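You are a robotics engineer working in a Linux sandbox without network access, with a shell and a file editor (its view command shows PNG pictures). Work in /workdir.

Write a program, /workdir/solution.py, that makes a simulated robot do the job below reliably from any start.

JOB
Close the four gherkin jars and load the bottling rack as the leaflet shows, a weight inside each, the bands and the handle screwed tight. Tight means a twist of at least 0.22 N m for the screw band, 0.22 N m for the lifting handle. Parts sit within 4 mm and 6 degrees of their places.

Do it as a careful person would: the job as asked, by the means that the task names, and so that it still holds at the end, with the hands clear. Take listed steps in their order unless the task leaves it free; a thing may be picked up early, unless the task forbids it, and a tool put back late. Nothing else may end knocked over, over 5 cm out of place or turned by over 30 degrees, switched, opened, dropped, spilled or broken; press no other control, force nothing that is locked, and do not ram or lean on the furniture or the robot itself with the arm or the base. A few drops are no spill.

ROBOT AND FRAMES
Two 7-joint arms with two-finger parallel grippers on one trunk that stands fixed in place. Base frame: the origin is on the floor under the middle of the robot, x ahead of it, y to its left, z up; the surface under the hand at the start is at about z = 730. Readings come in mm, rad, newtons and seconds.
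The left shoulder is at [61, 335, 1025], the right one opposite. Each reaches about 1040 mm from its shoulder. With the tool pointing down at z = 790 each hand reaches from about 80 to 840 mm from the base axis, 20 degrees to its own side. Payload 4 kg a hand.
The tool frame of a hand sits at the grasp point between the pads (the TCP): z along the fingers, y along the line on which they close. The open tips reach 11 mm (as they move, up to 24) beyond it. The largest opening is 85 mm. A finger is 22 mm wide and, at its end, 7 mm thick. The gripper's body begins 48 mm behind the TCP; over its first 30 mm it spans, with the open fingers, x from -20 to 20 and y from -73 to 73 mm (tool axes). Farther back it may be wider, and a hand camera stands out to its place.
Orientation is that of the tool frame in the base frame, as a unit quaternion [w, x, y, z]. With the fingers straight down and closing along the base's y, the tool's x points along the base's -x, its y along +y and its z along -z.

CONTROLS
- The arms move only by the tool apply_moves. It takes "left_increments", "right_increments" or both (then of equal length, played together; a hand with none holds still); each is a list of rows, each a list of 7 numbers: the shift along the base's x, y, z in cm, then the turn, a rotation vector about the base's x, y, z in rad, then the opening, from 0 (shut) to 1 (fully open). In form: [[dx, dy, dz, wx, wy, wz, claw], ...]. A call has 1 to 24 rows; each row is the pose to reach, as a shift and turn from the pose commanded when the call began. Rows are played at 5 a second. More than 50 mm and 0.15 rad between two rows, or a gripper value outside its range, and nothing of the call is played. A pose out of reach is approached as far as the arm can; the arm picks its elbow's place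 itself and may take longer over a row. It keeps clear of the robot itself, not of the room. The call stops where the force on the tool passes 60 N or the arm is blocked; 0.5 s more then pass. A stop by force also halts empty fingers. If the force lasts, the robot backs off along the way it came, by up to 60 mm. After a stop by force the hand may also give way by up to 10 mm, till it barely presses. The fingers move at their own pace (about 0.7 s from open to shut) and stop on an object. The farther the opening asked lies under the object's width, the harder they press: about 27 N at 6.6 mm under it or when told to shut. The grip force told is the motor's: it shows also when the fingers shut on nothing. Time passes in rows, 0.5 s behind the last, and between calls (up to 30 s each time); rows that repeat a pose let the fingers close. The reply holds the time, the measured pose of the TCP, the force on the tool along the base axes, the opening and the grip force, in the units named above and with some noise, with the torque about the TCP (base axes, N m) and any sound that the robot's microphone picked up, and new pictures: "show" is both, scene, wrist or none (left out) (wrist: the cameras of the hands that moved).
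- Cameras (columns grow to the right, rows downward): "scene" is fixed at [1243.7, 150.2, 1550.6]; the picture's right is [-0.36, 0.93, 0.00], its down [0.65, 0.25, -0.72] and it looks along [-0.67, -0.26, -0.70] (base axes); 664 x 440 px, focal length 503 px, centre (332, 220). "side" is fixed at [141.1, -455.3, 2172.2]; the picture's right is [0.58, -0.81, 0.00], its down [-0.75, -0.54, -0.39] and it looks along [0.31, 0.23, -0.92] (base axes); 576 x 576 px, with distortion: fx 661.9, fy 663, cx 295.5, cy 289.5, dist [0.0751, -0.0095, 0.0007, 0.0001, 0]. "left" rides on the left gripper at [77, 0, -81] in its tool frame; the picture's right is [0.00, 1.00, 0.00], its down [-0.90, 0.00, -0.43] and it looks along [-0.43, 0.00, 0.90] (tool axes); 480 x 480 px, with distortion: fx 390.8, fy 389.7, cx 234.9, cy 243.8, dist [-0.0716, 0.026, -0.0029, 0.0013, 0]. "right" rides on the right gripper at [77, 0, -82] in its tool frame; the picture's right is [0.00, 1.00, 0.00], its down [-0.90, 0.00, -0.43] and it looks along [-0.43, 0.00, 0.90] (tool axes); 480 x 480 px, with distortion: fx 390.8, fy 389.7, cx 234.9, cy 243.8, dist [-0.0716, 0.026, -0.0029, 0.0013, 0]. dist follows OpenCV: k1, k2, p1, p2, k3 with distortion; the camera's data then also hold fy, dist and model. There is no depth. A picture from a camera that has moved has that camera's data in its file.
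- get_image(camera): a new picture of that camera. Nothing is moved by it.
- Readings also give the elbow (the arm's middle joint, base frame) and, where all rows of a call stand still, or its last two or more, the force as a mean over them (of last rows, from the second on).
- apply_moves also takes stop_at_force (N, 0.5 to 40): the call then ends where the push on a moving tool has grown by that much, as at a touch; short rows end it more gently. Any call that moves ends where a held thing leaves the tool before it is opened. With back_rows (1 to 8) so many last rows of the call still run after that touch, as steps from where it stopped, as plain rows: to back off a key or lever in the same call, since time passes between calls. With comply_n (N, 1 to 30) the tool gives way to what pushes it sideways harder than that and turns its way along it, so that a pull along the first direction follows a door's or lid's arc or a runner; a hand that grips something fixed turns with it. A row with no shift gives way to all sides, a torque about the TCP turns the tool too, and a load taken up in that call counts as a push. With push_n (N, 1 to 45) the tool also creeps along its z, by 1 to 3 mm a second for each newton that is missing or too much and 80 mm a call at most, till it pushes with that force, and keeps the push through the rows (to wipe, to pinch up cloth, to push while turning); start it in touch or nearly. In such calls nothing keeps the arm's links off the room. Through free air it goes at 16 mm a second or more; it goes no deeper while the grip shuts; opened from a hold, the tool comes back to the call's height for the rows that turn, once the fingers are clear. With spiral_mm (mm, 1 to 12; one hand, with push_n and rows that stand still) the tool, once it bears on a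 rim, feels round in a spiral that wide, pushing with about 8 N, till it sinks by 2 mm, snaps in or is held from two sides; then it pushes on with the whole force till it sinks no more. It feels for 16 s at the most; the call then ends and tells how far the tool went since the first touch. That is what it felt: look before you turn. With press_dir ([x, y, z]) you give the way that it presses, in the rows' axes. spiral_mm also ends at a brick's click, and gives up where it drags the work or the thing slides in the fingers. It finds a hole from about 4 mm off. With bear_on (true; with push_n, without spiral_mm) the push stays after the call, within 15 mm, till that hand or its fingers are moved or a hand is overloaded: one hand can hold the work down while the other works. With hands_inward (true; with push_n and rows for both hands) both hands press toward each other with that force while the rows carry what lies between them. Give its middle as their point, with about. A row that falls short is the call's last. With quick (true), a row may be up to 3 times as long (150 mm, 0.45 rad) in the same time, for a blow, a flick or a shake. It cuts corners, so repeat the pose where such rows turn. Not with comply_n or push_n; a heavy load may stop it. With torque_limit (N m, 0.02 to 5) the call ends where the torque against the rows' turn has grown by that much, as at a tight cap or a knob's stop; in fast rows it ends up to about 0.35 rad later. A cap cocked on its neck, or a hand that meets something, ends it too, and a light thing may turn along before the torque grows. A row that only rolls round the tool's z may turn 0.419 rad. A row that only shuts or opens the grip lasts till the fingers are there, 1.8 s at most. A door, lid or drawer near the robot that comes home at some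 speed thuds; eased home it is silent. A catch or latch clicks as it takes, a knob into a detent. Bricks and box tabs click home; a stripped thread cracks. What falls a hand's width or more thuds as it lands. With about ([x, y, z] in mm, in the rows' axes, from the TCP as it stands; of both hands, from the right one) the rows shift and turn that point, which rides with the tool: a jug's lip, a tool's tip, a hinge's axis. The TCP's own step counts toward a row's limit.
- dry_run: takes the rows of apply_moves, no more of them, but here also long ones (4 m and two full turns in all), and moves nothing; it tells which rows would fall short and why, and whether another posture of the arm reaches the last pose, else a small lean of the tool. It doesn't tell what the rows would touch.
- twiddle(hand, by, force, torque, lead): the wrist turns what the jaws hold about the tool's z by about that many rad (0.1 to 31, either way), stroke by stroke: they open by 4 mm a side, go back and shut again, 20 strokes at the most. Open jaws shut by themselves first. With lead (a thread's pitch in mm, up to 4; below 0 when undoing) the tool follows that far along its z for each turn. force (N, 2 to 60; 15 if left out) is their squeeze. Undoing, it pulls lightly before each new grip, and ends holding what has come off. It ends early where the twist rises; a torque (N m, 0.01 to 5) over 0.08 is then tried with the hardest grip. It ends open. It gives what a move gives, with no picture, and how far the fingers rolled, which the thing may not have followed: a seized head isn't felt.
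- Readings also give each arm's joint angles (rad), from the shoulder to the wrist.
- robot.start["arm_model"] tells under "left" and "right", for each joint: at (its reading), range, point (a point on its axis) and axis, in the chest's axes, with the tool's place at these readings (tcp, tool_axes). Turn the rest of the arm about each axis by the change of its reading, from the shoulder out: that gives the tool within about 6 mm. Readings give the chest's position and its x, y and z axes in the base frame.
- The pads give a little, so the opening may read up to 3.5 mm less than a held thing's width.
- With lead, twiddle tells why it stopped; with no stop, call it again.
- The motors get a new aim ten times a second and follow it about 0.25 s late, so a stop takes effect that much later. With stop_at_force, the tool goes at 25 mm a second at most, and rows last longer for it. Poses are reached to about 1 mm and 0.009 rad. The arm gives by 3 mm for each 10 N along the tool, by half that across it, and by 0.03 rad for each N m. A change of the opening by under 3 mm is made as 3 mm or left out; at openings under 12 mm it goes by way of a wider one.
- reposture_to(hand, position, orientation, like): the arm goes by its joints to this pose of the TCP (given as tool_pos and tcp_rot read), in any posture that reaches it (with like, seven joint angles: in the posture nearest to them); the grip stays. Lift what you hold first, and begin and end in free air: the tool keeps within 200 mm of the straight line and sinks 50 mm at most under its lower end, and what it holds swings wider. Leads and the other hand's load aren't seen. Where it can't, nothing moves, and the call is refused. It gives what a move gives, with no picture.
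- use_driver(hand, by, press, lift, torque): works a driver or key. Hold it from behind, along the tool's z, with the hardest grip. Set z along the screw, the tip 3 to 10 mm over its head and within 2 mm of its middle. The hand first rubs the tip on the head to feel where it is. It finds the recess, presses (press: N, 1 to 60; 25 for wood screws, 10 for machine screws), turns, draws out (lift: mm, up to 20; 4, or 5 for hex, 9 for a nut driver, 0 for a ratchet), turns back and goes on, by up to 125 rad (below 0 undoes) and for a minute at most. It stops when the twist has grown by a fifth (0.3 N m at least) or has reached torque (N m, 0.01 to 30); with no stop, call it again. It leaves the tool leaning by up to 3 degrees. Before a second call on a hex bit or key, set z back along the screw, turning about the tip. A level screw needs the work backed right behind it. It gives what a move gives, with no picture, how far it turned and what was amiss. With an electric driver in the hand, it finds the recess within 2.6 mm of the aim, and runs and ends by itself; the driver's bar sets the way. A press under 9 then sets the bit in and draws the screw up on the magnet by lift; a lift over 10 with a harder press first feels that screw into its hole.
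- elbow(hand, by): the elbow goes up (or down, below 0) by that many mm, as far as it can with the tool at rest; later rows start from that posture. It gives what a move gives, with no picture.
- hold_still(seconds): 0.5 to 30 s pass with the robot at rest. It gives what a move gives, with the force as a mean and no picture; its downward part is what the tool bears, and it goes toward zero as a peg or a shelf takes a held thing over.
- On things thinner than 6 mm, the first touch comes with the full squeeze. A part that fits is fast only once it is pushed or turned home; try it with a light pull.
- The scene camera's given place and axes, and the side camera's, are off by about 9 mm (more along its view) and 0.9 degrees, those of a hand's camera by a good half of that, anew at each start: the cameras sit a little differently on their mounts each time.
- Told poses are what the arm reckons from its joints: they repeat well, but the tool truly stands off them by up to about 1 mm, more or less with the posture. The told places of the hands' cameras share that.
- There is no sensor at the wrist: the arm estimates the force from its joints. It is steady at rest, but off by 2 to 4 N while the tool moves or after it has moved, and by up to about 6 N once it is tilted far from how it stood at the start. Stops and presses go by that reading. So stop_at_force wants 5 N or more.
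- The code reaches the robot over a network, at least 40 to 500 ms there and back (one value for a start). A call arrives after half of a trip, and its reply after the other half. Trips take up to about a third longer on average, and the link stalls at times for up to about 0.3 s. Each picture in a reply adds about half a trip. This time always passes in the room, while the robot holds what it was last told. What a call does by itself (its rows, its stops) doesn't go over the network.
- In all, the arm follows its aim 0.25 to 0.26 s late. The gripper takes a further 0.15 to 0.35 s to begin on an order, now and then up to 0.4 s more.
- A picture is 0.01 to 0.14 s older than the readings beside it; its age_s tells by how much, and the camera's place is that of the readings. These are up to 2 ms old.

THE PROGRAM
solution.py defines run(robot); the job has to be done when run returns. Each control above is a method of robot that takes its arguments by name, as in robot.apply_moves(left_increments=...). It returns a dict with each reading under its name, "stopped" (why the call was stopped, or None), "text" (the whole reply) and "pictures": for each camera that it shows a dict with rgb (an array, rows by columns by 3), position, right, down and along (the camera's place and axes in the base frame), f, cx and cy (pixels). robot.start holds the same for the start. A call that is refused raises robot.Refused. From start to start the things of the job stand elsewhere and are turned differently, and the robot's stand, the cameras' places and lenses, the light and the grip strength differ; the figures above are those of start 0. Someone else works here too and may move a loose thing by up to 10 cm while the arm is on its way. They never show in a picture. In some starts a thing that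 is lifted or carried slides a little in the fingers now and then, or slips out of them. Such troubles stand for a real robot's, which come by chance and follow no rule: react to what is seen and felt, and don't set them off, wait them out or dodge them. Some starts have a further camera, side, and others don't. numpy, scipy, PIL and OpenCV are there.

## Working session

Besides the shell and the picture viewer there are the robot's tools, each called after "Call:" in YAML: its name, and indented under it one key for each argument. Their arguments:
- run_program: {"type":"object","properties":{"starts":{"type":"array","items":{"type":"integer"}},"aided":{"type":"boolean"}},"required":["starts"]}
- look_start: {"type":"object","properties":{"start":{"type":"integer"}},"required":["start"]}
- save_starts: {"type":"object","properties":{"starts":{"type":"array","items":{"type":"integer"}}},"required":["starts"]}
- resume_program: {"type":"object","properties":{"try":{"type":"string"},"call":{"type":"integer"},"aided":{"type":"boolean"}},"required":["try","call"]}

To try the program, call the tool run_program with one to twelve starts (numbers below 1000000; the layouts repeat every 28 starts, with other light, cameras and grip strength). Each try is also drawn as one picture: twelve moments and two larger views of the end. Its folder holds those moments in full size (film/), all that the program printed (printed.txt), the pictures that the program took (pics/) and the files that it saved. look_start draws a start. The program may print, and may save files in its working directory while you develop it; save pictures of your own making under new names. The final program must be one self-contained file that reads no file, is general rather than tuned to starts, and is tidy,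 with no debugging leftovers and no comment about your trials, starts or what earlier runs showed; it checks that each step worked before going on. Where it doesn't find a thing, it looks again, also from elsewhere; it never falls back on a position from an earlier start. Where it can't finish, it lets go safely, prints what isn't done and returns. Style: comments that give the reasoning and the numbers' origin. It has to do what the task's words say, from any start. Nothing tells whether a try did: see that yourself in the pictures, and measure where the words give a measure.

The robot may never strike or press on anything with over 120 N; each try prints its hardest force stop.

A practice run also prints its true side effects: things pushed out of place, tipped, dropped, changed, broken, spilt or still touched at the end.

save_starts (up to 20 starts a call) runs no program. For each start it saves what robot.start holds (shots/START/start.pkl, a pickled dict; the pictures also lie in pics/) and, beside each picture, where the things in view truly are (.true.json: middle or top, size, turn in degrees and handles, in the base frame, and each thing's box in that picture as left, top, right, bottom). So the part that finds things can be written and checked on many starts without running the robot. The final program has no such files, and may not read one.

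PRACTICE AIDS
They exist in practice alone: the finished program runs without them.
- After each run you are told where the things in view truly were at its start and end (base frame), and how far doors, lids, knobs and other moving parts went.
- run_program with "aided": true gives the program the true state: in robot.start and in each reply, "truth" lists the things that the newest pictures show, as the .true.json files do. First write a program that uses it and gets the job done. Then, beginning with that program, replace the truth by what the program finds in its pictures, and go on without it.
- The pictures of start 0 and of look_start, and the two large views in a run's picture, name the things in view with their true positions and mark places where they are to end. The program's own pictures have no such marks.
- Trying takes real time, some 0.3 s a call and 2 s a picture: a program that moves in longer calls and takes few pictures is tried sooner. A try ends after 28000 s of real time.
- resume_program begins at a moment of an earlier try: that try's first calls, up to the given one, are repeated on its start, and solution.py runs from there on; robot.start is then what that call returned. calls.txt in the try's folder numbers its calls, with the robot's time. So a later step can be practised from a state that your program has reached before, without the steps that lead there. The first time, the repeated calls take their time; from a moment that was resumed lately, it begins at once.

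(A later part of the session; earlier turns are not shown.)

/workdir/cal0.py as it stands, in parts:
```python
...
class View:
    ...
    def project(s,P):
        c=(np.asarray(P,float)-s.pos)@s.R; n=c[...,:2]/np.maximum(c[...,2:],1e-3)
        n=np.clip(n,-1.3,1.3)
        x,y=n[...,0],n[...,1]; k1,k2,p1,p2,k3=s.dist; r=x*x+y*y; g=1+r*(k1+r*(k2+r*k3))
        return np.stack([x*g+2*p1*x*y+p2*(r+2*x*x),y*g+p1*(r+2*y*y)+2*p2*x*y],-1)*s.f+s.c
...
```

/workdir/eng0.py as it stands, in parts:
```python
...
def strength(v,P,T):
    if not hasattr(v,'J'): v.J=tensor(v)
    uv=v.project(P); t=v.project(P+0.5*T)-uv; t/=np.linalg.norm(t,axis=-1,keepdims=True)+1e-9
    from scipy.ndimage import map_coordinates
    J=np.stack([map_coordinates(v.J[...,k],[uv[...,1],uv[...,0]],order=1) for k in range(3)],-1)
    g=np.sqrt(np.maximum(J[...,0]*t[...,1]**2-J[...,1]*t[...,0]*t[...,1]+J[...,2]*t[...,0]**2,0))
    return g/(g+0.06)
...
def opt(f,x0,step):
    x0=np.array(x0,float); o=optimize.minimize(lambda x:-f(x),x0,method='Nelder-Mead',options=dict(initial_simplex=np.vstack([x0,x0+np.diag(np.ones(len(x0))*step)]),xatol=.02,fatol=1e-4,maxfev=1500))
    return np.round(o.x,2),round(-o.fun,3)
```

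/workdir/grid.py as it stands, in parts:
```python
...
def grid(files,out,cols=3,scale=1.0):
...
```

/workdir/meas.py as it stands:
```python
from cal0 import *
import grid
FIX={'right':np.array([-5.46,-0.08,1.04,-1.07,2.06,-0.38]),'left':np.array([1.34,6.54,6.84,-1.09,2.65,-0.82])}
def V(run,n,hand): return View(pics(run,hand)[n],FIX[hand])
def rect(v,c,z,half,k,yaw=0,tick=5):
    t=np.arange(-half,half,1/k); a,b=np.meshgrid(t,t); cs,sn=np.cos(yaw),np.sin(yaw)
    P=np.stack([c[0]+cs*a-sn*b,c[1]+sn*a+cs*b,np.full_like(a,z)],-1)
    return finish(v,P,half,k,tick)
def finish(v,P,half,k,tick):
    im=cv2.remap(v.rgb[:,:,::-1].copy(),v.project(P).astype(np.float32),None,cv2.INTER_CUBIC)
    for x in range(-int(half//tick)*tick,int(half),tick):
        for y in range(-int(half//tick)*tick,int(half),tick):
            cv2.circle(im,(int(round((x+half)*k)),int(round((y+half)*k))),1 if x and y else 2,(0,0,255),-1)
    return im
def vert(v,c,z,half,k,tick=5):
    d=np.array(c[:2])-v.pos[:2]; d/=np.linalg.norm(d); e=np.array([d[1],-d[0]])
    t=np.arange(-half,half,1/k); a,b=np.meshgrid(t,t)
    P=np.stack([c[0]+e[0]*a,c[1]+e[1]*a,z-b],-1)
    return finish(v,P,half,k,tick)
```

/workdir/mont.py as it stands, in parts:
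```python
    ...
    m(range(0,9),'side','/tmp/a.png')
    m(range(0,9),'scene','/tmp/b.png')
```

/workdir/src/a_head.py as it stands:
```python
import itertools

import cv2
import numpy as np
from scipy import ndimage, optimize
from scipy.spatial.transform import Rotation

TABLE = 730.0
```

```bash
cd /workdir; cat > src/b_shapes.py <<'E'


# ---------------------------------------------------------------- geometry

def turn(axis, angle):
    """The matrix of a turn about the x (0), y (1) or z (2) axis."""
    return Rotation.from_rotvec(np.eye(3)[axis] * angle).as_matrix()


def wrap(angle, period=2 * np.pi):
    return (angle + period / 2) % period - period / 2


def unit(angle):
    return np.array([np.cos(angle), np.sin(angle)])


def bearing(vector):
    return np.arctan2(vector[1], vector[0])


def apart(a, b):
    """The level distance between two points."""
    return float(np.hypot(a[0] - b[0], a[1] - b[1]))


class Pose:
    """A place p and the matrix R whose columns are the axes."""

    def __init__(self, p=(0, 0, 0), R=None):
        self.p = np.array(p, float)
        self.R = np.eye(3) if R is None else np.array(R, float)

    @staticmethod
    def level(xy, yaw=0.0, z=TABLE):
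        return Pose([xy[0], xy[1], z], turn(2, yaw))

    def __call__(self, points):
        return np.asarray(points, float) @ self.R.T + self.p

    def __matmul__(self, other):
        return Pose(self(other.p), self.R @ other.R)

    def inverse(self):
        return Pose(-self.R.T @ self.p, self.R.T)

    def shifted(self, by):
        return Pose(self.p + by, self.R)

    @property
    def yaw(self):
        return bearing(self.R[:, 1]) - np.pi / 2

    @property
    def lean(self):
        return float(np.arccos(np.clip(self.R[2, 2], -1, 1)))


class Prism:
    """A rectangle with round corners (a circle at the extreme), drawn up along z.

    A prism of no height is a mere line on a surface and hides nothing.
    """

    def __init__(self, half_x, half_y, corner, low, high, at=(0, 0), gap=3.0):
        points, normals = [], []
        for k, signs in enumerate(((1, 1), (-1, 1), (-1, -1), (1, -1))):
            centre = np.multiply(signs, (half_x - corner, half_y - corner))
            count = max(4, int(np.ceil(corner * np.pi / 2 / gap))) if corner else 0
            for i in range(count):
                normals.append(unit((k + (i + 0.5) / count) * np.pi / 2))
                points.append(centre + corner * normals[-1])
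            out, along = unit((k + 1) * np.pi / 2), unit((k + 2) * np.pi / 2)
            length = 2 * ((half_x, half_y)[k % 2] - corner)
            count = int(np.ceil(length / gap))
            for i in range(count):
                normals.append(out)
                points.append(centre + corner * out + along * length * (i + 0.5) / count)
        self.points, self.normals = np.array(points) + at, np.array(normals)
        self.low, self.high, self.gap = low, high, gap
        _, first = np.unique(self.normals.round(4) + 0.0, axis=0, return_index=True)
        self.faces = np.vstack([np.c_[self.normals[first], np.zeros(len(first))], [[0, 0, 1], [0, 0, -1]]])
        self.offsets = np.r_[(self.normals * self.points).sum(1)[first], high, -low]

    def rim(self, z):
        return np.c_[self.points, np.full(len(self.points), float(z))]

    def edges(self, eye):
        """Points on the edges that face the eye, and the edges' directions there."""
        facing = ((eye[:2] - self.points) * self.normals).sum(1) > 0
        along = np.c_[-self.normals[:, 1], self.normals[:, 0], np.zeros(len(facing))]
        if self.low == self.high:
            return self.rim(self.high), along
        top, foot = facing | (eye[2] > self.high), facing | (eye[2] < self.low)
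        points, ways = [self.rim(self.high)[top], self.rim(self.low)[foot]], [along[top], along[foot]]
        heights = np.arange(self.low + self.gap / 2, self.high, self.gap)
        for i in np.flatnonzero(facing != np.roll(facing, 1)):
            points.append(np.c_[np.tile((self.points[i] + self.points[i - 1]) / 2, (len(heights), 1)), heights])
            ways.append(np.tile([0.0, 0.0, 1.0], (len(heights), 1)))
        return np.vstack(points), np.vstack(ways)

    def hides(self, points, eye, grow=-0.3):
        """Whether the line from each point to the eye passes through the prism."""
        if self.low == self.high:
            return np.zeros(len(points), bool)
        room = self.offsets + grow - points @ self.faces.T
        rate = (eye - points) @ self.faces.T
        share = room / np.where(np.abs(rate) < 1e-9, 1e-9, rate)
        enter = np.where(rate <= -1e-9, share, 0).max(1)
        leave = np.where(rate > -1e-9, share, 1).min(1)
        return enter < leave


def disc(radius, low, high, gap=3.0):
    return Prism(radius, radius, radius, low, high, gap=gap)


def hidden(points, eye, blockers, grow=-0.3):
    """Which points are behind one of the blockers, each a list of prisms with its pose."""
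    mask = np.zeros(len(points), bool)
    for shape, pose in blockers:
        back = pose.inverse()
        for prism in shape:
            mask |= prism.hides(back(points), back(eye), grow)
    return mask
E
python3 - <<'E'
import sys
exec(open('/workdir/src/a_head.py').read()+open('/workdir/src/b_shapes.py').read())
from eng0 import V,strength,opt,grid
def edges(shape,pose,eye):
    e=pose.inverse()(eye); out=[]
    for p in shape:
        P,T=p.edges(e); k=~hidden(P,e,[([q for q in shape if q is not p],Pose())]); out.append((P[k],T[k]))
    return pose(np.vstack([o[0] for o in out])),np.vstack([o[1] for o in out])@pose.R.T
vs=[V(4,22,'left'),V(4,23,'left'),V(5,75,'left'),V(5,78,'left')]
def mk(x):
    sh=[disc(x[3],0,x[4],1.5),Prism(x[5],x[6],3,x[4],x[7],gap=1.5)]
    pose=Pose([x[0],x[1],730+x[6]],turn(2,np.radians(x[2]))@turn(0,np.pi/2))
    return sh,pose
def f(x):
    sh,pose=mk(x); return np.mean([strength(v,*edges(sh,pose,v.pos)).mean() for v in vs])
best=None
for yaw in (148,-32):
  for L in (16,19,22):
    a=np.radians(148-90); c=np.array([570,74])+unit(a)*(L+8)
    x,s=opt(f,[c[0],c[1],yaw,10,L,28.5,10,L+16],1.5); print(x,s)
    if best is None or s>best[1]: best=(x,s)
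x,s=opt(f,best[0],.7); print(x,s)
sh,pose=mk(x); ims=[]
for v in vs:
    u=v.project(pose.p+[-10,-15,0]); x0,y0=int(u[0])-110,int(u[1])-110;k=3
    im=cv2.warpAffine(v.rgb[:,:,::-1].copy(),np.array([[k,0,-k*x0],[0,k,-k*y0]],float),(660,660),flags=cv2.INTER_CUBIC)
    im=np.clip(im*1.5,0,255).astype(np.uint8)
    for p in v.project(edges(sh,pose,v.pos)[0]): cv2.circle(im,(int(round((p[0]-x0)*k)),int(round((p[1]-y0)*k))),1,(0,0,255),-1)
    ims.append(im)
grid.grid(ims,'/tmp/b.png',2)
E
```

```text
[584.46  93.46 146.1   10.6   15.21  29.55  12.38  31.76] 0.198
[584.66  93.41 146.77  11.46  22.99  29.85  10.91  33.31] 0.19
[585.49  93.98 148.71  11.47  27.34  27.36   8.79  39.42] 0.187
[584.3   93.12 -33.96  10.48  18.6   29.27   9.11  32.48] 0.552
[585.74  94.53 -33.66  10.75  21.15  28.46   9.49  34.7 ] 0.559
[587.2   97.54 -33.69  10.41  24.32  29.23   9.28  37.87] 0.549
[585.73  94.47 -33.56  10.87  20.93  28.31   9.39  34.6 ] 0.56
```

View /tmp/b.png

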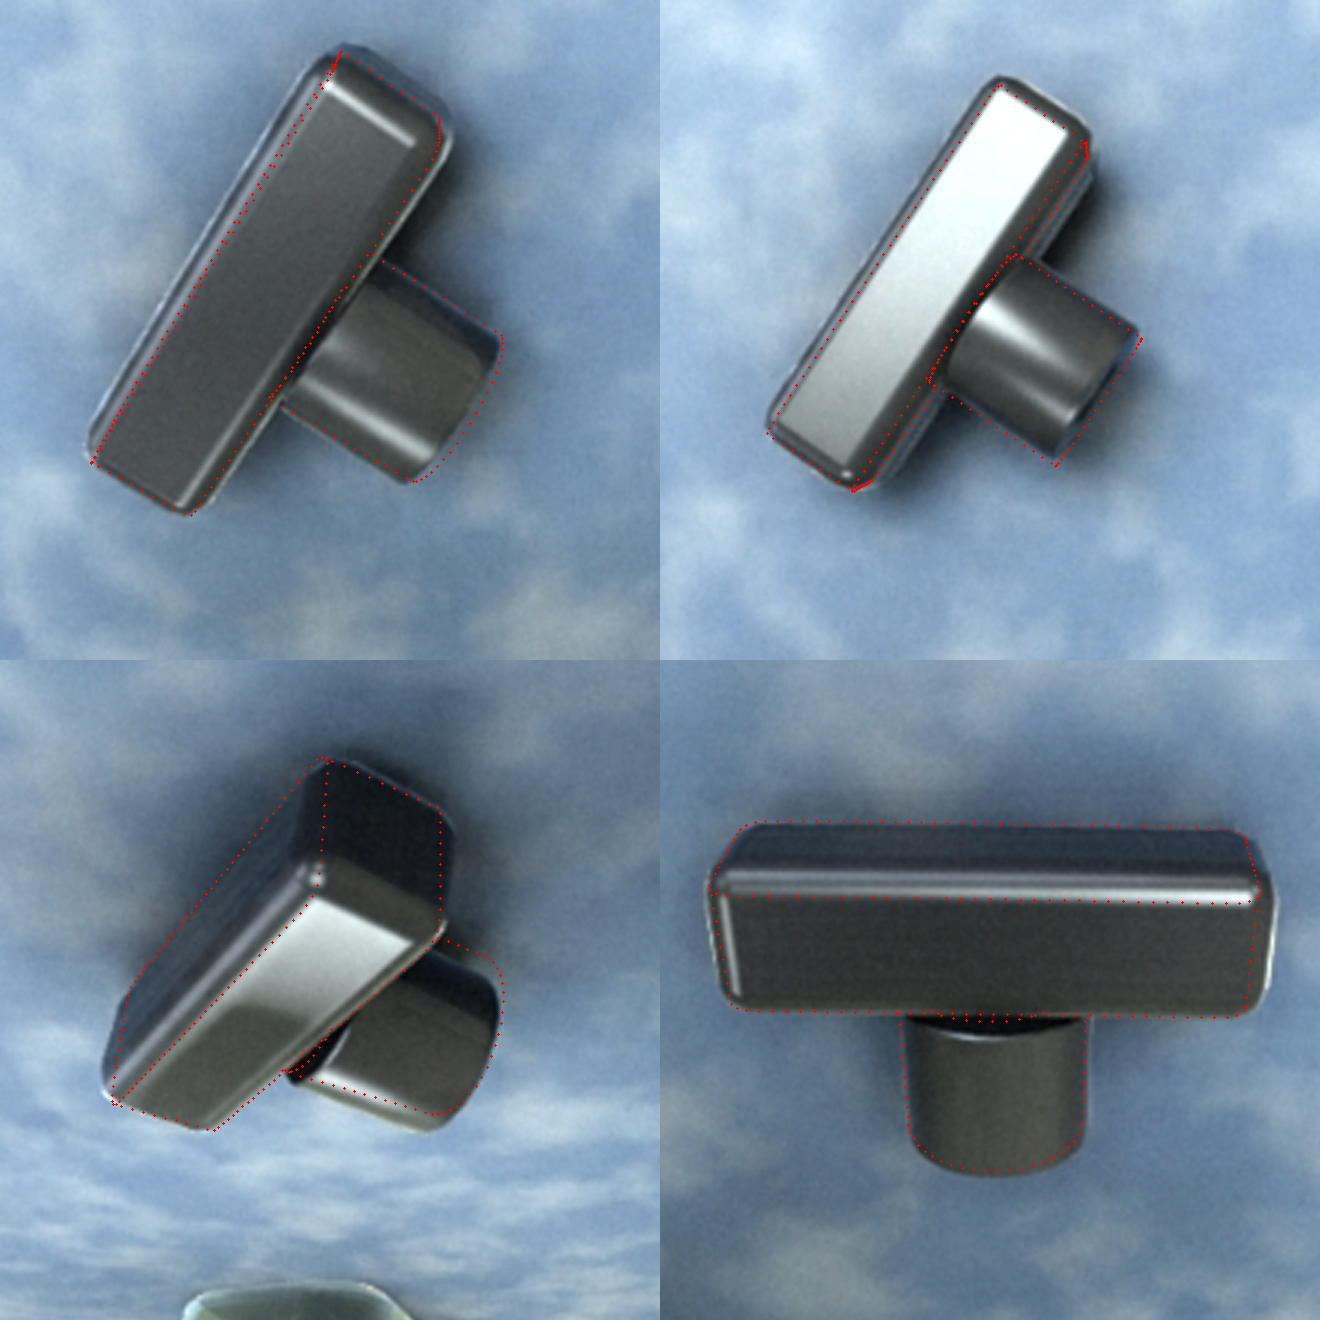

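```bash
cd /workdir; ls; ls src runs; cat src/a_head.py src/b_shapes.py; cat explib.py
```

```text
cal0.py
cam.py
dev.py
eng0.py
explib.py
grid.py
meas.py
mont.py
pics
runs
shots
solution.py
src
start0
summ.py
runs:
003_start4
004_start0
005_start0
006_start0
007_start0
008_start0
009_start0

src:
a_head.py
b_shapes.py
import itertools

import cv2
import numpy as np
from scipy import ndimage, optimize
from scipy.spatial.transform import Rotation

TABLE = 730.0


# ---------------------------------------------------------------- geometry

def turn(axis, angle):
    """The matrix of a turn about the x (0), y (1) or z (2) axis."""
    return Rotation.from_rotvec(np.eye(3)[axis] * angle).as_matrix()


def wrap(angle, period=2 * np.pi):
    return (angle + period / 2) % period - period / 2


def unit(angle):
    return np.array([np.cos(angle), np.sin(angle)])


def bearing(vector):
    return np.arctan2(vector[1], vector[0])


def apart(a, b):
    """The level distance between two points."""
    return float(np.hypot(a[0] - b[0], a[1] - b[1]))


class Pose:
    """A place p and the matrix R whose columns are the axes."""

    def __init__(self, p=(0, 0, 0), R=None):
        self.p = np.array(p, float)
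        self.R = np.eye(3) if R is None else np.array(R, float)

    @staticmethod
    def level(xy, yaw=0.0, z=TABLE):
        return Pose([xy[0], xy[1], z], turn(2, yaw))

    def __call__(self, points):
        return np.asarray(points, float) @ self.R.T + self.p

    def __matmul__(self, other):
        return Pose(self(other.p), self.R @ other.R)

    def inverse(self):
        return Pose(-self.R.T @ self.p, self.R.T)

    def shifted(self, by):
        return Pose(self.p + by, self.R)

    @property
    def yaw(self):
        return bearing(self.R[:, 1]) - np.pi / 2

    @property
    def lean(self):
        return float(np.arccos(np.clip(self.R[2, 2], -1, 1)))


class Prism:
    """A rectangle with round corners (a circle at the extreme), drawn up along z.

    A prism of no height is a mere line on a surface and hides nothing.
    """

    def __init__(self, half_x, half_y, corner, low, high, at=(0, 0), gap=3.0):
        points, normals = [], []
        for k, signs in enumerate(((1, 1), (-1, 1), (-1, -1), (1, -1))):
            centre = np.multiply(signs, (half_x - corner, half_y - corner))
            count = max(4, int(np.ceil(corner * np.pi / 2 / gap))) if corner else 0
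            for i in range(count):
                normals.append(unit((k + (i + 0.5) / count) * np.pi / 2))
                points.append(centre + corner * normals[-1])
            out, along = unit((k + 1) * np.pi / 2), unit((k + 2) * np.pi / 2)
            length = 2 * ((half_x, half_y)[k % 2] - corner)
            count = int(np.ceil(length / gap))
            for i in range(count):
                normals.append(out)
                points.append(centre + corner * out + along * length * (i + 0.5) / count)
        self.points, self.normals = np.array(points) + at, np.array(normals)
        self.low, self.high, self.gap = low, high, gap
        _, first = np.unique(self.normals.round(4) + 0.0, axis=0, return_index=True)
        self.faces = np.vstack([np.c_[self.normals[first], np.zeros(len(first))], [[0, 0, 1], [0, 0, -1]]])
        self.offsets = np.r_[(self.normals * self.points).sum(1)[first], high, -low]

    def rim(self, z):
        return np.c_[self.points, np.full(len(self.points), float(z))]

    def edges(self, eye):
        """Points on the edges that face the eye, and the edges' directions there."""
        facing = ((eye[:2] - self.points) * self.normals).sum(1) > 0
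        along = np.c_[-self.normals[:, 1], self.normals[:, 0], np.zeros(len(facing))]
        if self.low == self.high:
            return self.rim(self.high), along
        top, foot = facing | (eye[2] > self.high), facing | (eye[2] < self.low)
        points, ways = [self.rim(self.high)[top], self.rim(self.low)[foot]], [along[top], along[foot]]
        heights = np.arange(self.low + self.gap / 2, self.high, self.gap)
        for i in np.flatnonzero(facing != np.roll(facing, 1)):
            points.append(np.c_[np.tile((self.points[i] + self.points[i - 1]) / 2, (len(heights), 1)), heights])
            ways.append(np.tile([0.0, 0.0, 1.0], (len(heights), 1)))
        return np.vstack(points), np.vstack(ways)

    def hides(self, points, eye, grow=-0.3):
        """Whether the line from each point to the eye passes through the prism."""
        if self.low == self.high:
            return np.zeros(len(points), bool)
        room = self.offsets + grow - points @ self.faces.T
        rate = (eye - points) @ self.faces.T
        share = room / np.where(np.abs(rate) < 1e-9, 1e-9, rate)
        enter = np.where(rate <= -1e-9, share, 0).max(1)
        leave = np.where(rate > -1e-9, share, 1).min(1)
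        return enter < leave


def disc(radius, low, high, gap=3.0):
    return Prism(radius, radius, radius, low, high, gap=gap)


def hidden(points, eye, blockers, grow=-0.3):
    """Which points are behind one of the blockers, each a list of prisms with its pose."""
    mask = np.zeros(len(points), bool)
    for shape, pose in blockers:
        back = pose.inverse()
        for prism in shape:
            mask |= prism.hides(back(points), back(eye), grow)
    return mask
import numpy as np, pickle
from scipy.spatial.transform import Rotation as Rot
DOWN=Rot.from_quat([0,1,0,0])
def q2r(q): return Rot.from_quat([q[1],q[2],q[3],q[0]])
def rz(a): return Rot.from_rotvec([0,0,a])
def ry(a): return Rot.from_rotvec([0,a,0])
class A:
    def __init__(s,robot,h):
        s.r=robot; s.h=h; s.last=robot.start
        s.p=np.array(robot.start[h+'_tool_pos']); s.R=q2r(robot.start[h+'_tcp_rot']); s.g=min(1,robot.start[h+'_grip_width']/85)
    def go(s,p=None,R=None,g=None,show=None,step=45,hold=1,**kw):
        p=s.p if p is None else np.array(p,float); R=s.R if R is None else R; g=s.g if g is None else g
        while True:
            d=p-s.p; w=(R*s.R.inv()).as_rotvec()
            n=max(1,int(np.ceil(max(np.linalg.norm(d)/step,np.linalg.norm(w)/0.14))))
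            m=min(n,24-hold)
            rows=[list(d*(i/n)/10)+list(w*i/n)+[g] for i in range(1,m+1)]
            rows+= [rows[-1]]*hold
            if show and m==n: kw['show']=show
            o=s.r.apply_moves(**{s.h+'_increments':rows},**kw)
            s.p=s.p+d*m/n; s.R=Rot.from_rotvec(w*m/n)*s.R; s.g=g; s.last=o
            if o['stopped']:
                s.p=np.array(o[s.h+'_tool_pos']); s.R=q2r(o[s.h+'_tcp_rot'])
            if m==n or o['stopped']: break
        s.say(o)
        return o
    def say(s,o,tag=''):
        h=s.h
        print(tag,h,'t',o['time_s'],'cmd',np.round(s.p,1),'pos',o[h+'_tool_pos'],'F',o[h+'_wrist_force'],'T',o[h+'_torque'],'w',o[h+'_grip_width'],'gf',o[h+'_grip_force'],'q',o[h+'_joint angles'],o['stopped'])
        return o
    def cam_at(s,target,dist,R,**kw):
        # put the hand camera so that target lies on its axis
        along=R.apply([-0.43,0,0.903]); c=np.array(target)-dist*along
        return s.go(c-R.apply([77,0,-81.5]),R,show='wrist',**kw)
def tip(w): return 11+np.sqrt(57.5**2-(37-(85-w)/2)**2)-44
def extra(o):
    return [l for l in o['text'].split('\n') if not l.startswith(('left_','right_','time_s','chest','truth','left joints','right joints'))]
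def touch(a,dz,f=6,n=None,**kw):
    n=n or int(min(24,max(3,abs(dz)/2.5)))
    rows=[[0,0,dz/10*i/n,0,0,0,a.g] for i in range(1,n+1)]
    o=a.r.apply_moves(**{a.h+'_increments':rows},stop_at_force=f,**kw)
    if o['stopped']: a.p=np.array(o[a.h+'_tool_pos'])
    else: a.p=a.p+[0,0,dz]
    a.say(o,'touch'); print(extra(o)); return o
def pick(a,xy,tipz,w,yaw,opening=None,up=880):
    R=rz(yaw)*DOWN; g=(opening or w+14)/85
    a.go([xy[0],xy[1],up],R,g)
    a.go([xy[0],xy[1],tipz+tip(w)+50],R,g,show='wrist',hold=2)
    a.go([xy[0],xy[1],tipz+tip(w)],R,g,step=15,hold=2)
    a.go(g=0,hold=4,show='wrist')
    return a.go([xy[0],xy[1],up],step=25,show='wrist',hold=2)
def yawof(o,h):
    m=q2r(o[h+'_tcp_rot']).as_matrix(); return np.degrees(np.arctan2(-m[0,1],m[1,1]))
def brief(a,o,tag):
    h=a.h; print(tag,'t',o['time_s'],'z',o[h+'_tool_pos'],'yaw %.1f'%yawof(o,h),'F',o[h+'_wrist_force'],'Tz',o[h+'_torque'][2],'w',o[h+'_grip_width'],o[h+'_grip_force'],[e[:150] for e in extra(o)])
def turn(a,ang,per,dz=0,pre=0,g=None,**kw):
    g=a.g if g is None else g
    n=max(1,int(np.ceil(abs(ang)/per)))
    rows=[[0,0,0,0,0,0,g]]*pre+[[0,0,dz/10*i/n,0,0,ang*i/n,g] for i in range(1,n+1)]
    o=a.r.apply_moves(**{a.h+'_increments':rows},**kw); a.g=g
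    if o['stopped']: a.R=q2r(o[a.h+'_tcp_rot']); a.p=np.array(o[a.h+'_tool_pos'])
    else: a.R=rz(ang)*a.R; a.p=a.p+[0,0,dz]
    brief(a,o,'turn'); return o
```

```bash
cd /workdir; cat cal0.py; cat meas.py; cat eng0.py; cat dev.py; cat summ.py; cat grid.py
```

```text
import numpy as np, cv2, itertools, time
from scipy import optimize
from scipy.spatial.transform import Rotation
from dev import *
TABLE=730.
class View:
    def __init__(s,p,fix=np.zeros(6)):
        s.rgb=p['rgb']; s.told=np.array(p['position'],float)
        s.axes=Rotation.from_matrix(np.array([p['right'],p['down'],p['along']],float).T).as_matrix()
        s.f=np.array([p['f'],p.get('fy',p['f'])]); s.c=np.array([p['cx'],p['cy']])
        s.dist=np.array(p.get('dist',[0]*5),float); s.set(fix)
    def set(s,fix):
        s.pos=s.told+s.axes@fix[:3]; s.R=s.axes@Rotation.from_rotvec(fix[3:]/200).as_matrix()
    def project(s,P):
        c=(np.asarray(P,float)-s.pos)@s.R; n=c[...,:2]/np.maximum(c[...,2:],1e-3)
        n=np.clip(n,-1.3,1.3)
        x,y=n[...,0],n[...,1]; k1,k2,p1,p2,k3=s.dist; r=x*x+y*y; g=1+r*(k1+r*(k2+r*k3))
        return np.stack([x*g+2*p1*x*y+p2*(r+2*x*x),y*g+p1*(r+2*y*y)+2*p2*x*y],-1)*s.f+s.c
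    def normal(s,uv):
        K=np.array([[s.f[0],0,s.c[0]],[0,s.f[1],s.c[1]],[0,0,1]])
        n=cv2.undistortPoints(np.asarray(uv,float).reshape(-1,1,2),K,s.dist).reshape(-1,2)
        return np.c_[n,np.ones(len(n))]
    def hit(s,uv,z):
        d=s.normal(uv)@s.R.T; return s.pos+d*((z-s.pos[2])/d[:,2:])
def tablemask(rgb):
    a=cv2.GaussianBlur(rgb.astype(np.float32),(0,0),1.5)+4
    b=np.log(a[...,2]/a[...,0]); med=np.median(b[:300]); L=a.sum(2); Lm=np.median(L[:300])
    return (b>med*0.4)&(L>0.55*Lm)&(L<1.6*Lm)&(a[...,2]>a[...,1])
def plan(v,x0,y0,n,step):
    gx,gy=np.meshgrid(x0+step*np.arange(n),y0+step*np.arange(n))
    uv=v.project(np.stack([gx,gy,np.full_like(gx,TABLE)],-1)).astype(np.float32)
    m=cv2.erode(tablemask(v.rgb).astype(np.uint8),np.ones((9,9)),borderValue=0).astype(np.float32)
    g=np.log(v.rgb[...,0].astype(np.float32)+v.rgb[...,1]+5)
    M=cv2.remap(m,uv,None,cv2.INTER_NEAREST); G=cv2.remap(cv2.GaussianBlur(g,(0,0),0.8),uv,None,cv2.INTER_LINEAR)
    bl=lambda s_: cv2.GaussianBlur(G*M,(0,0),s_)/(cv2.GaussianBlur(M,(0,0),s_)+1e-4)
    return (bl(1.0)-bl(6))*M,M
def calibrate(views,fix=np.zeros(6),verbose=True):
    c=np.mean([v.hit([[240,200]],TABLE)[0] for v in views],0); n=560; x0,y0=c[0]-n/2,c[1]-n/2
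    for reach in (22,4):
        for v in views: v.set(fix)
        pl=[plan(v,x0,y0,n,1.0) for v in views]; pairs=[]; h=22
        for i,j in itertools.combinations(range(len(views)),2):
            a,ma=pl[i]; b,mb=pl[j]; ok=cv2.blur(ma*mb,(2*h+1,2*h+1))>0.9; A=[];B=[]
            for r in range(h+reach,n-h-reach,26):
                for q in range(h+reach,n-h-reach,26):
                    if not ok[r,q]: continue
                    s=cv2.matchTemplate(b[r-h-reach:r+h+reach+1,q-h-reach:q+h+reach+1],a[r-h:r+h+1,q-h:q+h+1],cv2.TM_CCOEFF_NORMED)
                    _,top,_,(u,w)=cv2.minMaxLoc(s)
                    if top<0.7 or not(0<u<2*reach and 0<w<2*reach): continue
                    du=(s[w,u+1]-s[w,u-1])/(2*(2*top-s[w,u+1]-s[w,u-1])); dw=(s[w+1,u]-s[w-1,u])/(2*(2*top-s[w+1,u]-s[w-1,u]))
                    A.append([x0+q,y0+r,TABLE]); B.append([x0+q+u-reach+du,y0+r+w-reach+dw,TABLE])
            if A: pairs.append((i,j,views[i].project(A),views[j].project(B)))
        def res(f):
            for v in views: v.set(f)
            return np.concatenate([(views[i].hit(a,TABLE)-views[j].hit(b,TABLE))[:,:2].ravel() for i,j,a,b in pairs]+[f*0.02])
        o=optimize.least_squares(res,fix,loss='soft_l1',f_scale=0.4); fix=o.x; r=res(fix)
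        if verbose: print(np.round(fix,2),len(r)//2,'med',np.median(np.abs(r)).round(3),'sd',np.round(np.sqrt(np.diag(np.linalg.inv(o.jac.T@o.jac)))*0.3,3))
    return fix
if __name__=='__main__':
    for hand,ids in (('right',[1,2,3,5,6,8,9,11,12,13]),('left',[14,16,17,19,20,22,23,25,26,27])):
        P=pics(5,hand)
        for sub in (range(10),range(7),[0,1,2,3],[0,2,5],[0,1,2,6],[0,1,4,6],[0,1,6]):
            t=time.process_time(); print(hand,list(sub)); calibrate([View(P[ids[k]]) for k in sub]); print(round(time.process_time()-t,2))
from cal0 import *
import grid
FIX={'right':np.array([-5.46,-0.08,1.04,-1.07,2.06,-0.38]),'left':np.array([1.34,6.54,6.84,-1.09,2.65,-0.82])}
def V(run,n,hand): return View(pics(run,hand)[n],FIX[hand])
def rect(v,c,z,half,k,yaw=0,tick=5):
    t=np.arange(-half,half,1/k); a,b=np.meshgrid(t,t); cs,sn=np.cos(yaw),np.sin(yaw)
    P=np.stack([c[0]+cs*a-sn*b,c[1]+sn*a+cs*b,np.full_like(a,z)],-1)
    return finish(v,P,half,k,tick)
def finish(v,P,half,k,tick):
    im=cv2.remap(v.rgb[:,:,::-1].copy(),v.project(P).astype(np.float32),None,cv2.INTER_CUBIC)
    for x in range(-int(half//tick)*tick,int(half),tick):
        for y in range(-int(half//tick)*tick,int(half),tick):
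            cv2.circle(im,(int(round((x+half)*k)),int(round((y+half)*k))),1 if x and y else 2,(0,0,255),-1)
    return im
def vert(v,c,z,half,k,tick=5):
    d=np.array(c[:2])-v.pos[:2]; d/=np.linalg.norm(d); e=np.array([d[1],-d[0]])
    t=np.arange(-half,half,1/k); a,b=np.meshgrid(t,t)
    P=np.stack([c[0]+e[0]*a,c[1]+e[1]*a,z-b],-1)
    return finish(v,P,half,k,tick)
from meas import *
def rounded(a,b,r,gap=2.5):
    """outline points and outward normals of a rectangle with round corners"""
    pts,nrm=[],[]
    for k,(sx,sy) in enumerate(((1,1),(-1,1),(-1,-1),(1,-1))):
        c=np.array([sx*(a-r),sy*(b-r)]); n=int(np.ceil(r*np.pi/2/gap)) if r>0 else 0
        for t in (k+(np.arange(n)+.5)/max(n,1))*np.pi/2:
            d=np.array([np.cos(t),np.sin(t)]); pts.append(c+r*d); nrm.append(d)
        t=(k+1)*np.pi/2; d=np.array([np.cos(t),np.sin(t)]); e=np.array([-d[1],d[0]]); L=2*((a,b)[k%2]-r); n=int(np.ceil(L/gap))
        for u in (np.arange(n)+.5)/max(n,1)*L: pts.append(c+r*d+u*e); nrm.append(d)
    return np.array(pts),np.array(nrm)
def tensor(v,sig=0.9):
    a=cv2.GaussianBlur(v.rgb.astype(np.float32),(0,0),sig); a=np.log(a+0.6*np.median(a))
    gx=cv2.Sobel(a,-1,1,0)/8; gy=cv2.Sobel(a,-1,0,1)/8
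    return np.dstack([(gx*gx).sum(2),2*(gx*gy).sum(2),(gy*gy).sum(2)])
def strength(v,P,T):
    if not hasattr(v,'J'): v.J=tensor(v)
    uv=v.project(P); t=v.project(P+0.5*T)-uv; t/=np.linalg.norm(t,axis=-1,keepdims=True)+1e-9
    from scipy.ndimage import map_coordinates
    J=np.stack([map_coordinates(v.J[...,k],[uv[...,1],uv[...,0]],order=1) for k in range(3)],-1)
    g=np.sqrt(np.maximum(J[...,0]*t[...,1]**2-J[...,1]*t[...,0]*t[...,1]+J[...,2]*t[...,0]**2,0))
    return g/(g+0.06)
def loop(a,b,r,z,c=(0,0),yaw=0,off=(0,0)):
    p,n=rounded(a,b,r,1.5); R=np.array([[np.cos(yaw),np.sin(yaw)],[-np.sin(yaw),np.cos(yaw)]])
    p=(p+off)@R+c; n=n@R
    return np.c_[p,np.full(len(p),TABLE+z)],np.c_[-n[:,1],n[:,0],0*n[:,0]],np.c_[n,0*n[:,0]]
def sc(v,L,facing=False):
    P,T,N=L; s=strength(v,P,T)
    if facing: s=s[((v.pos-P)*N).sum(1)>0]
    return s.mean() if len(s) else 0
def opt(f,x0,step):
    x0=np.array(x0,float); o=optimize.minimize(lambda x:-f(x),x0,method='Nelder-Mead',options=dict(initial_simplex=np.vstack([x0,x0+np.diag(np.ones(len(x0))*step)]),xatol=.02,fatol=1e-4,maxfev=1500))
    return np.round(o.x,2),round(-o.fun,3)
import json,glob,os,cv2,numpy as np
def load(path):
    p=json.load(open(path[:-4]+'.json')); p['rgb']=cv2.imread(path)[:,:,::-1].copy(); p['name']=path
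    return p
def pics(run,hand='*'):
    d=glob.glob(f'/workdir/runs/{run:03d}_*')[0]
    return {int(os.path.basename(f)[:3]):load(f) for f in sorted(glob.glob(f'{d}/pics/*_{hand}.png'))}
import json,glob,pickle,os
import numpy as np
for s in range(28):
    th={}
    for f in glob.glob(f'shots/{s}/pics/*.true.json'):
        for t in json.load(open(f))['things']:
            th[(t['name'],tuple(t['centre']))]=t
    st=pickle.load(open(f'shots/{s}/start.pkl','rb'))
    print('==',s,st['left_tool_pos'],st['right_tool_pos'],st['chest position'],list(st['pictures']),[ (p['rgb'].shape,p['f']) for p in st['pictures'].values()])
    names=sorted(set(k[0] for k in th))
    for n in names:
        l=[t for k,t in th.items() if k[0]==n]
        print('  ',n,l[0]['size'],l[0]['foot_top_z'],[(int(t['centre'][0]),int(t['centre'][1]),int(t['yaw']),t['tilt']) for t in l])
import sys,cv2,numpy as np
def grid(files,out,cols=3,scale=1.0):
    ims=[]
    for f in files:
        im=cv2.imread(f) if isinstance(f,str) else f
        im=cv2.resize(im,None,fx=scale,fy=scale,interpolation=cv2.INTER_CUBIC if scale>1 else cv2.INTER_AREA)
        if isinstance(f,str): cv2.putText(im,f.split('/')[-1][:-4],(5,18),0,0.5,(0,0,255),1)
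        ims.append(im)
    H=max(i.shape[0] for i in ims); W=max(i.shape[1] for i in ims)
    ims=[cv2.copyMakeBorder(i,0,H-i.shape[0],0,W-i.shape[1],0) for i in ims]
    while len(ims)%cols: ims.append(ims[0]*0)
    cv2.imwrite(out,np.vstack([np.hstack(ims[i:i+cols]) for i in range(0,len(ims),cols)]))
if __name__=='__main__':
    grid(sys.argv[4:],sys.argv[1],int(sys.argv[2]),float(sys.argv[3]))
```

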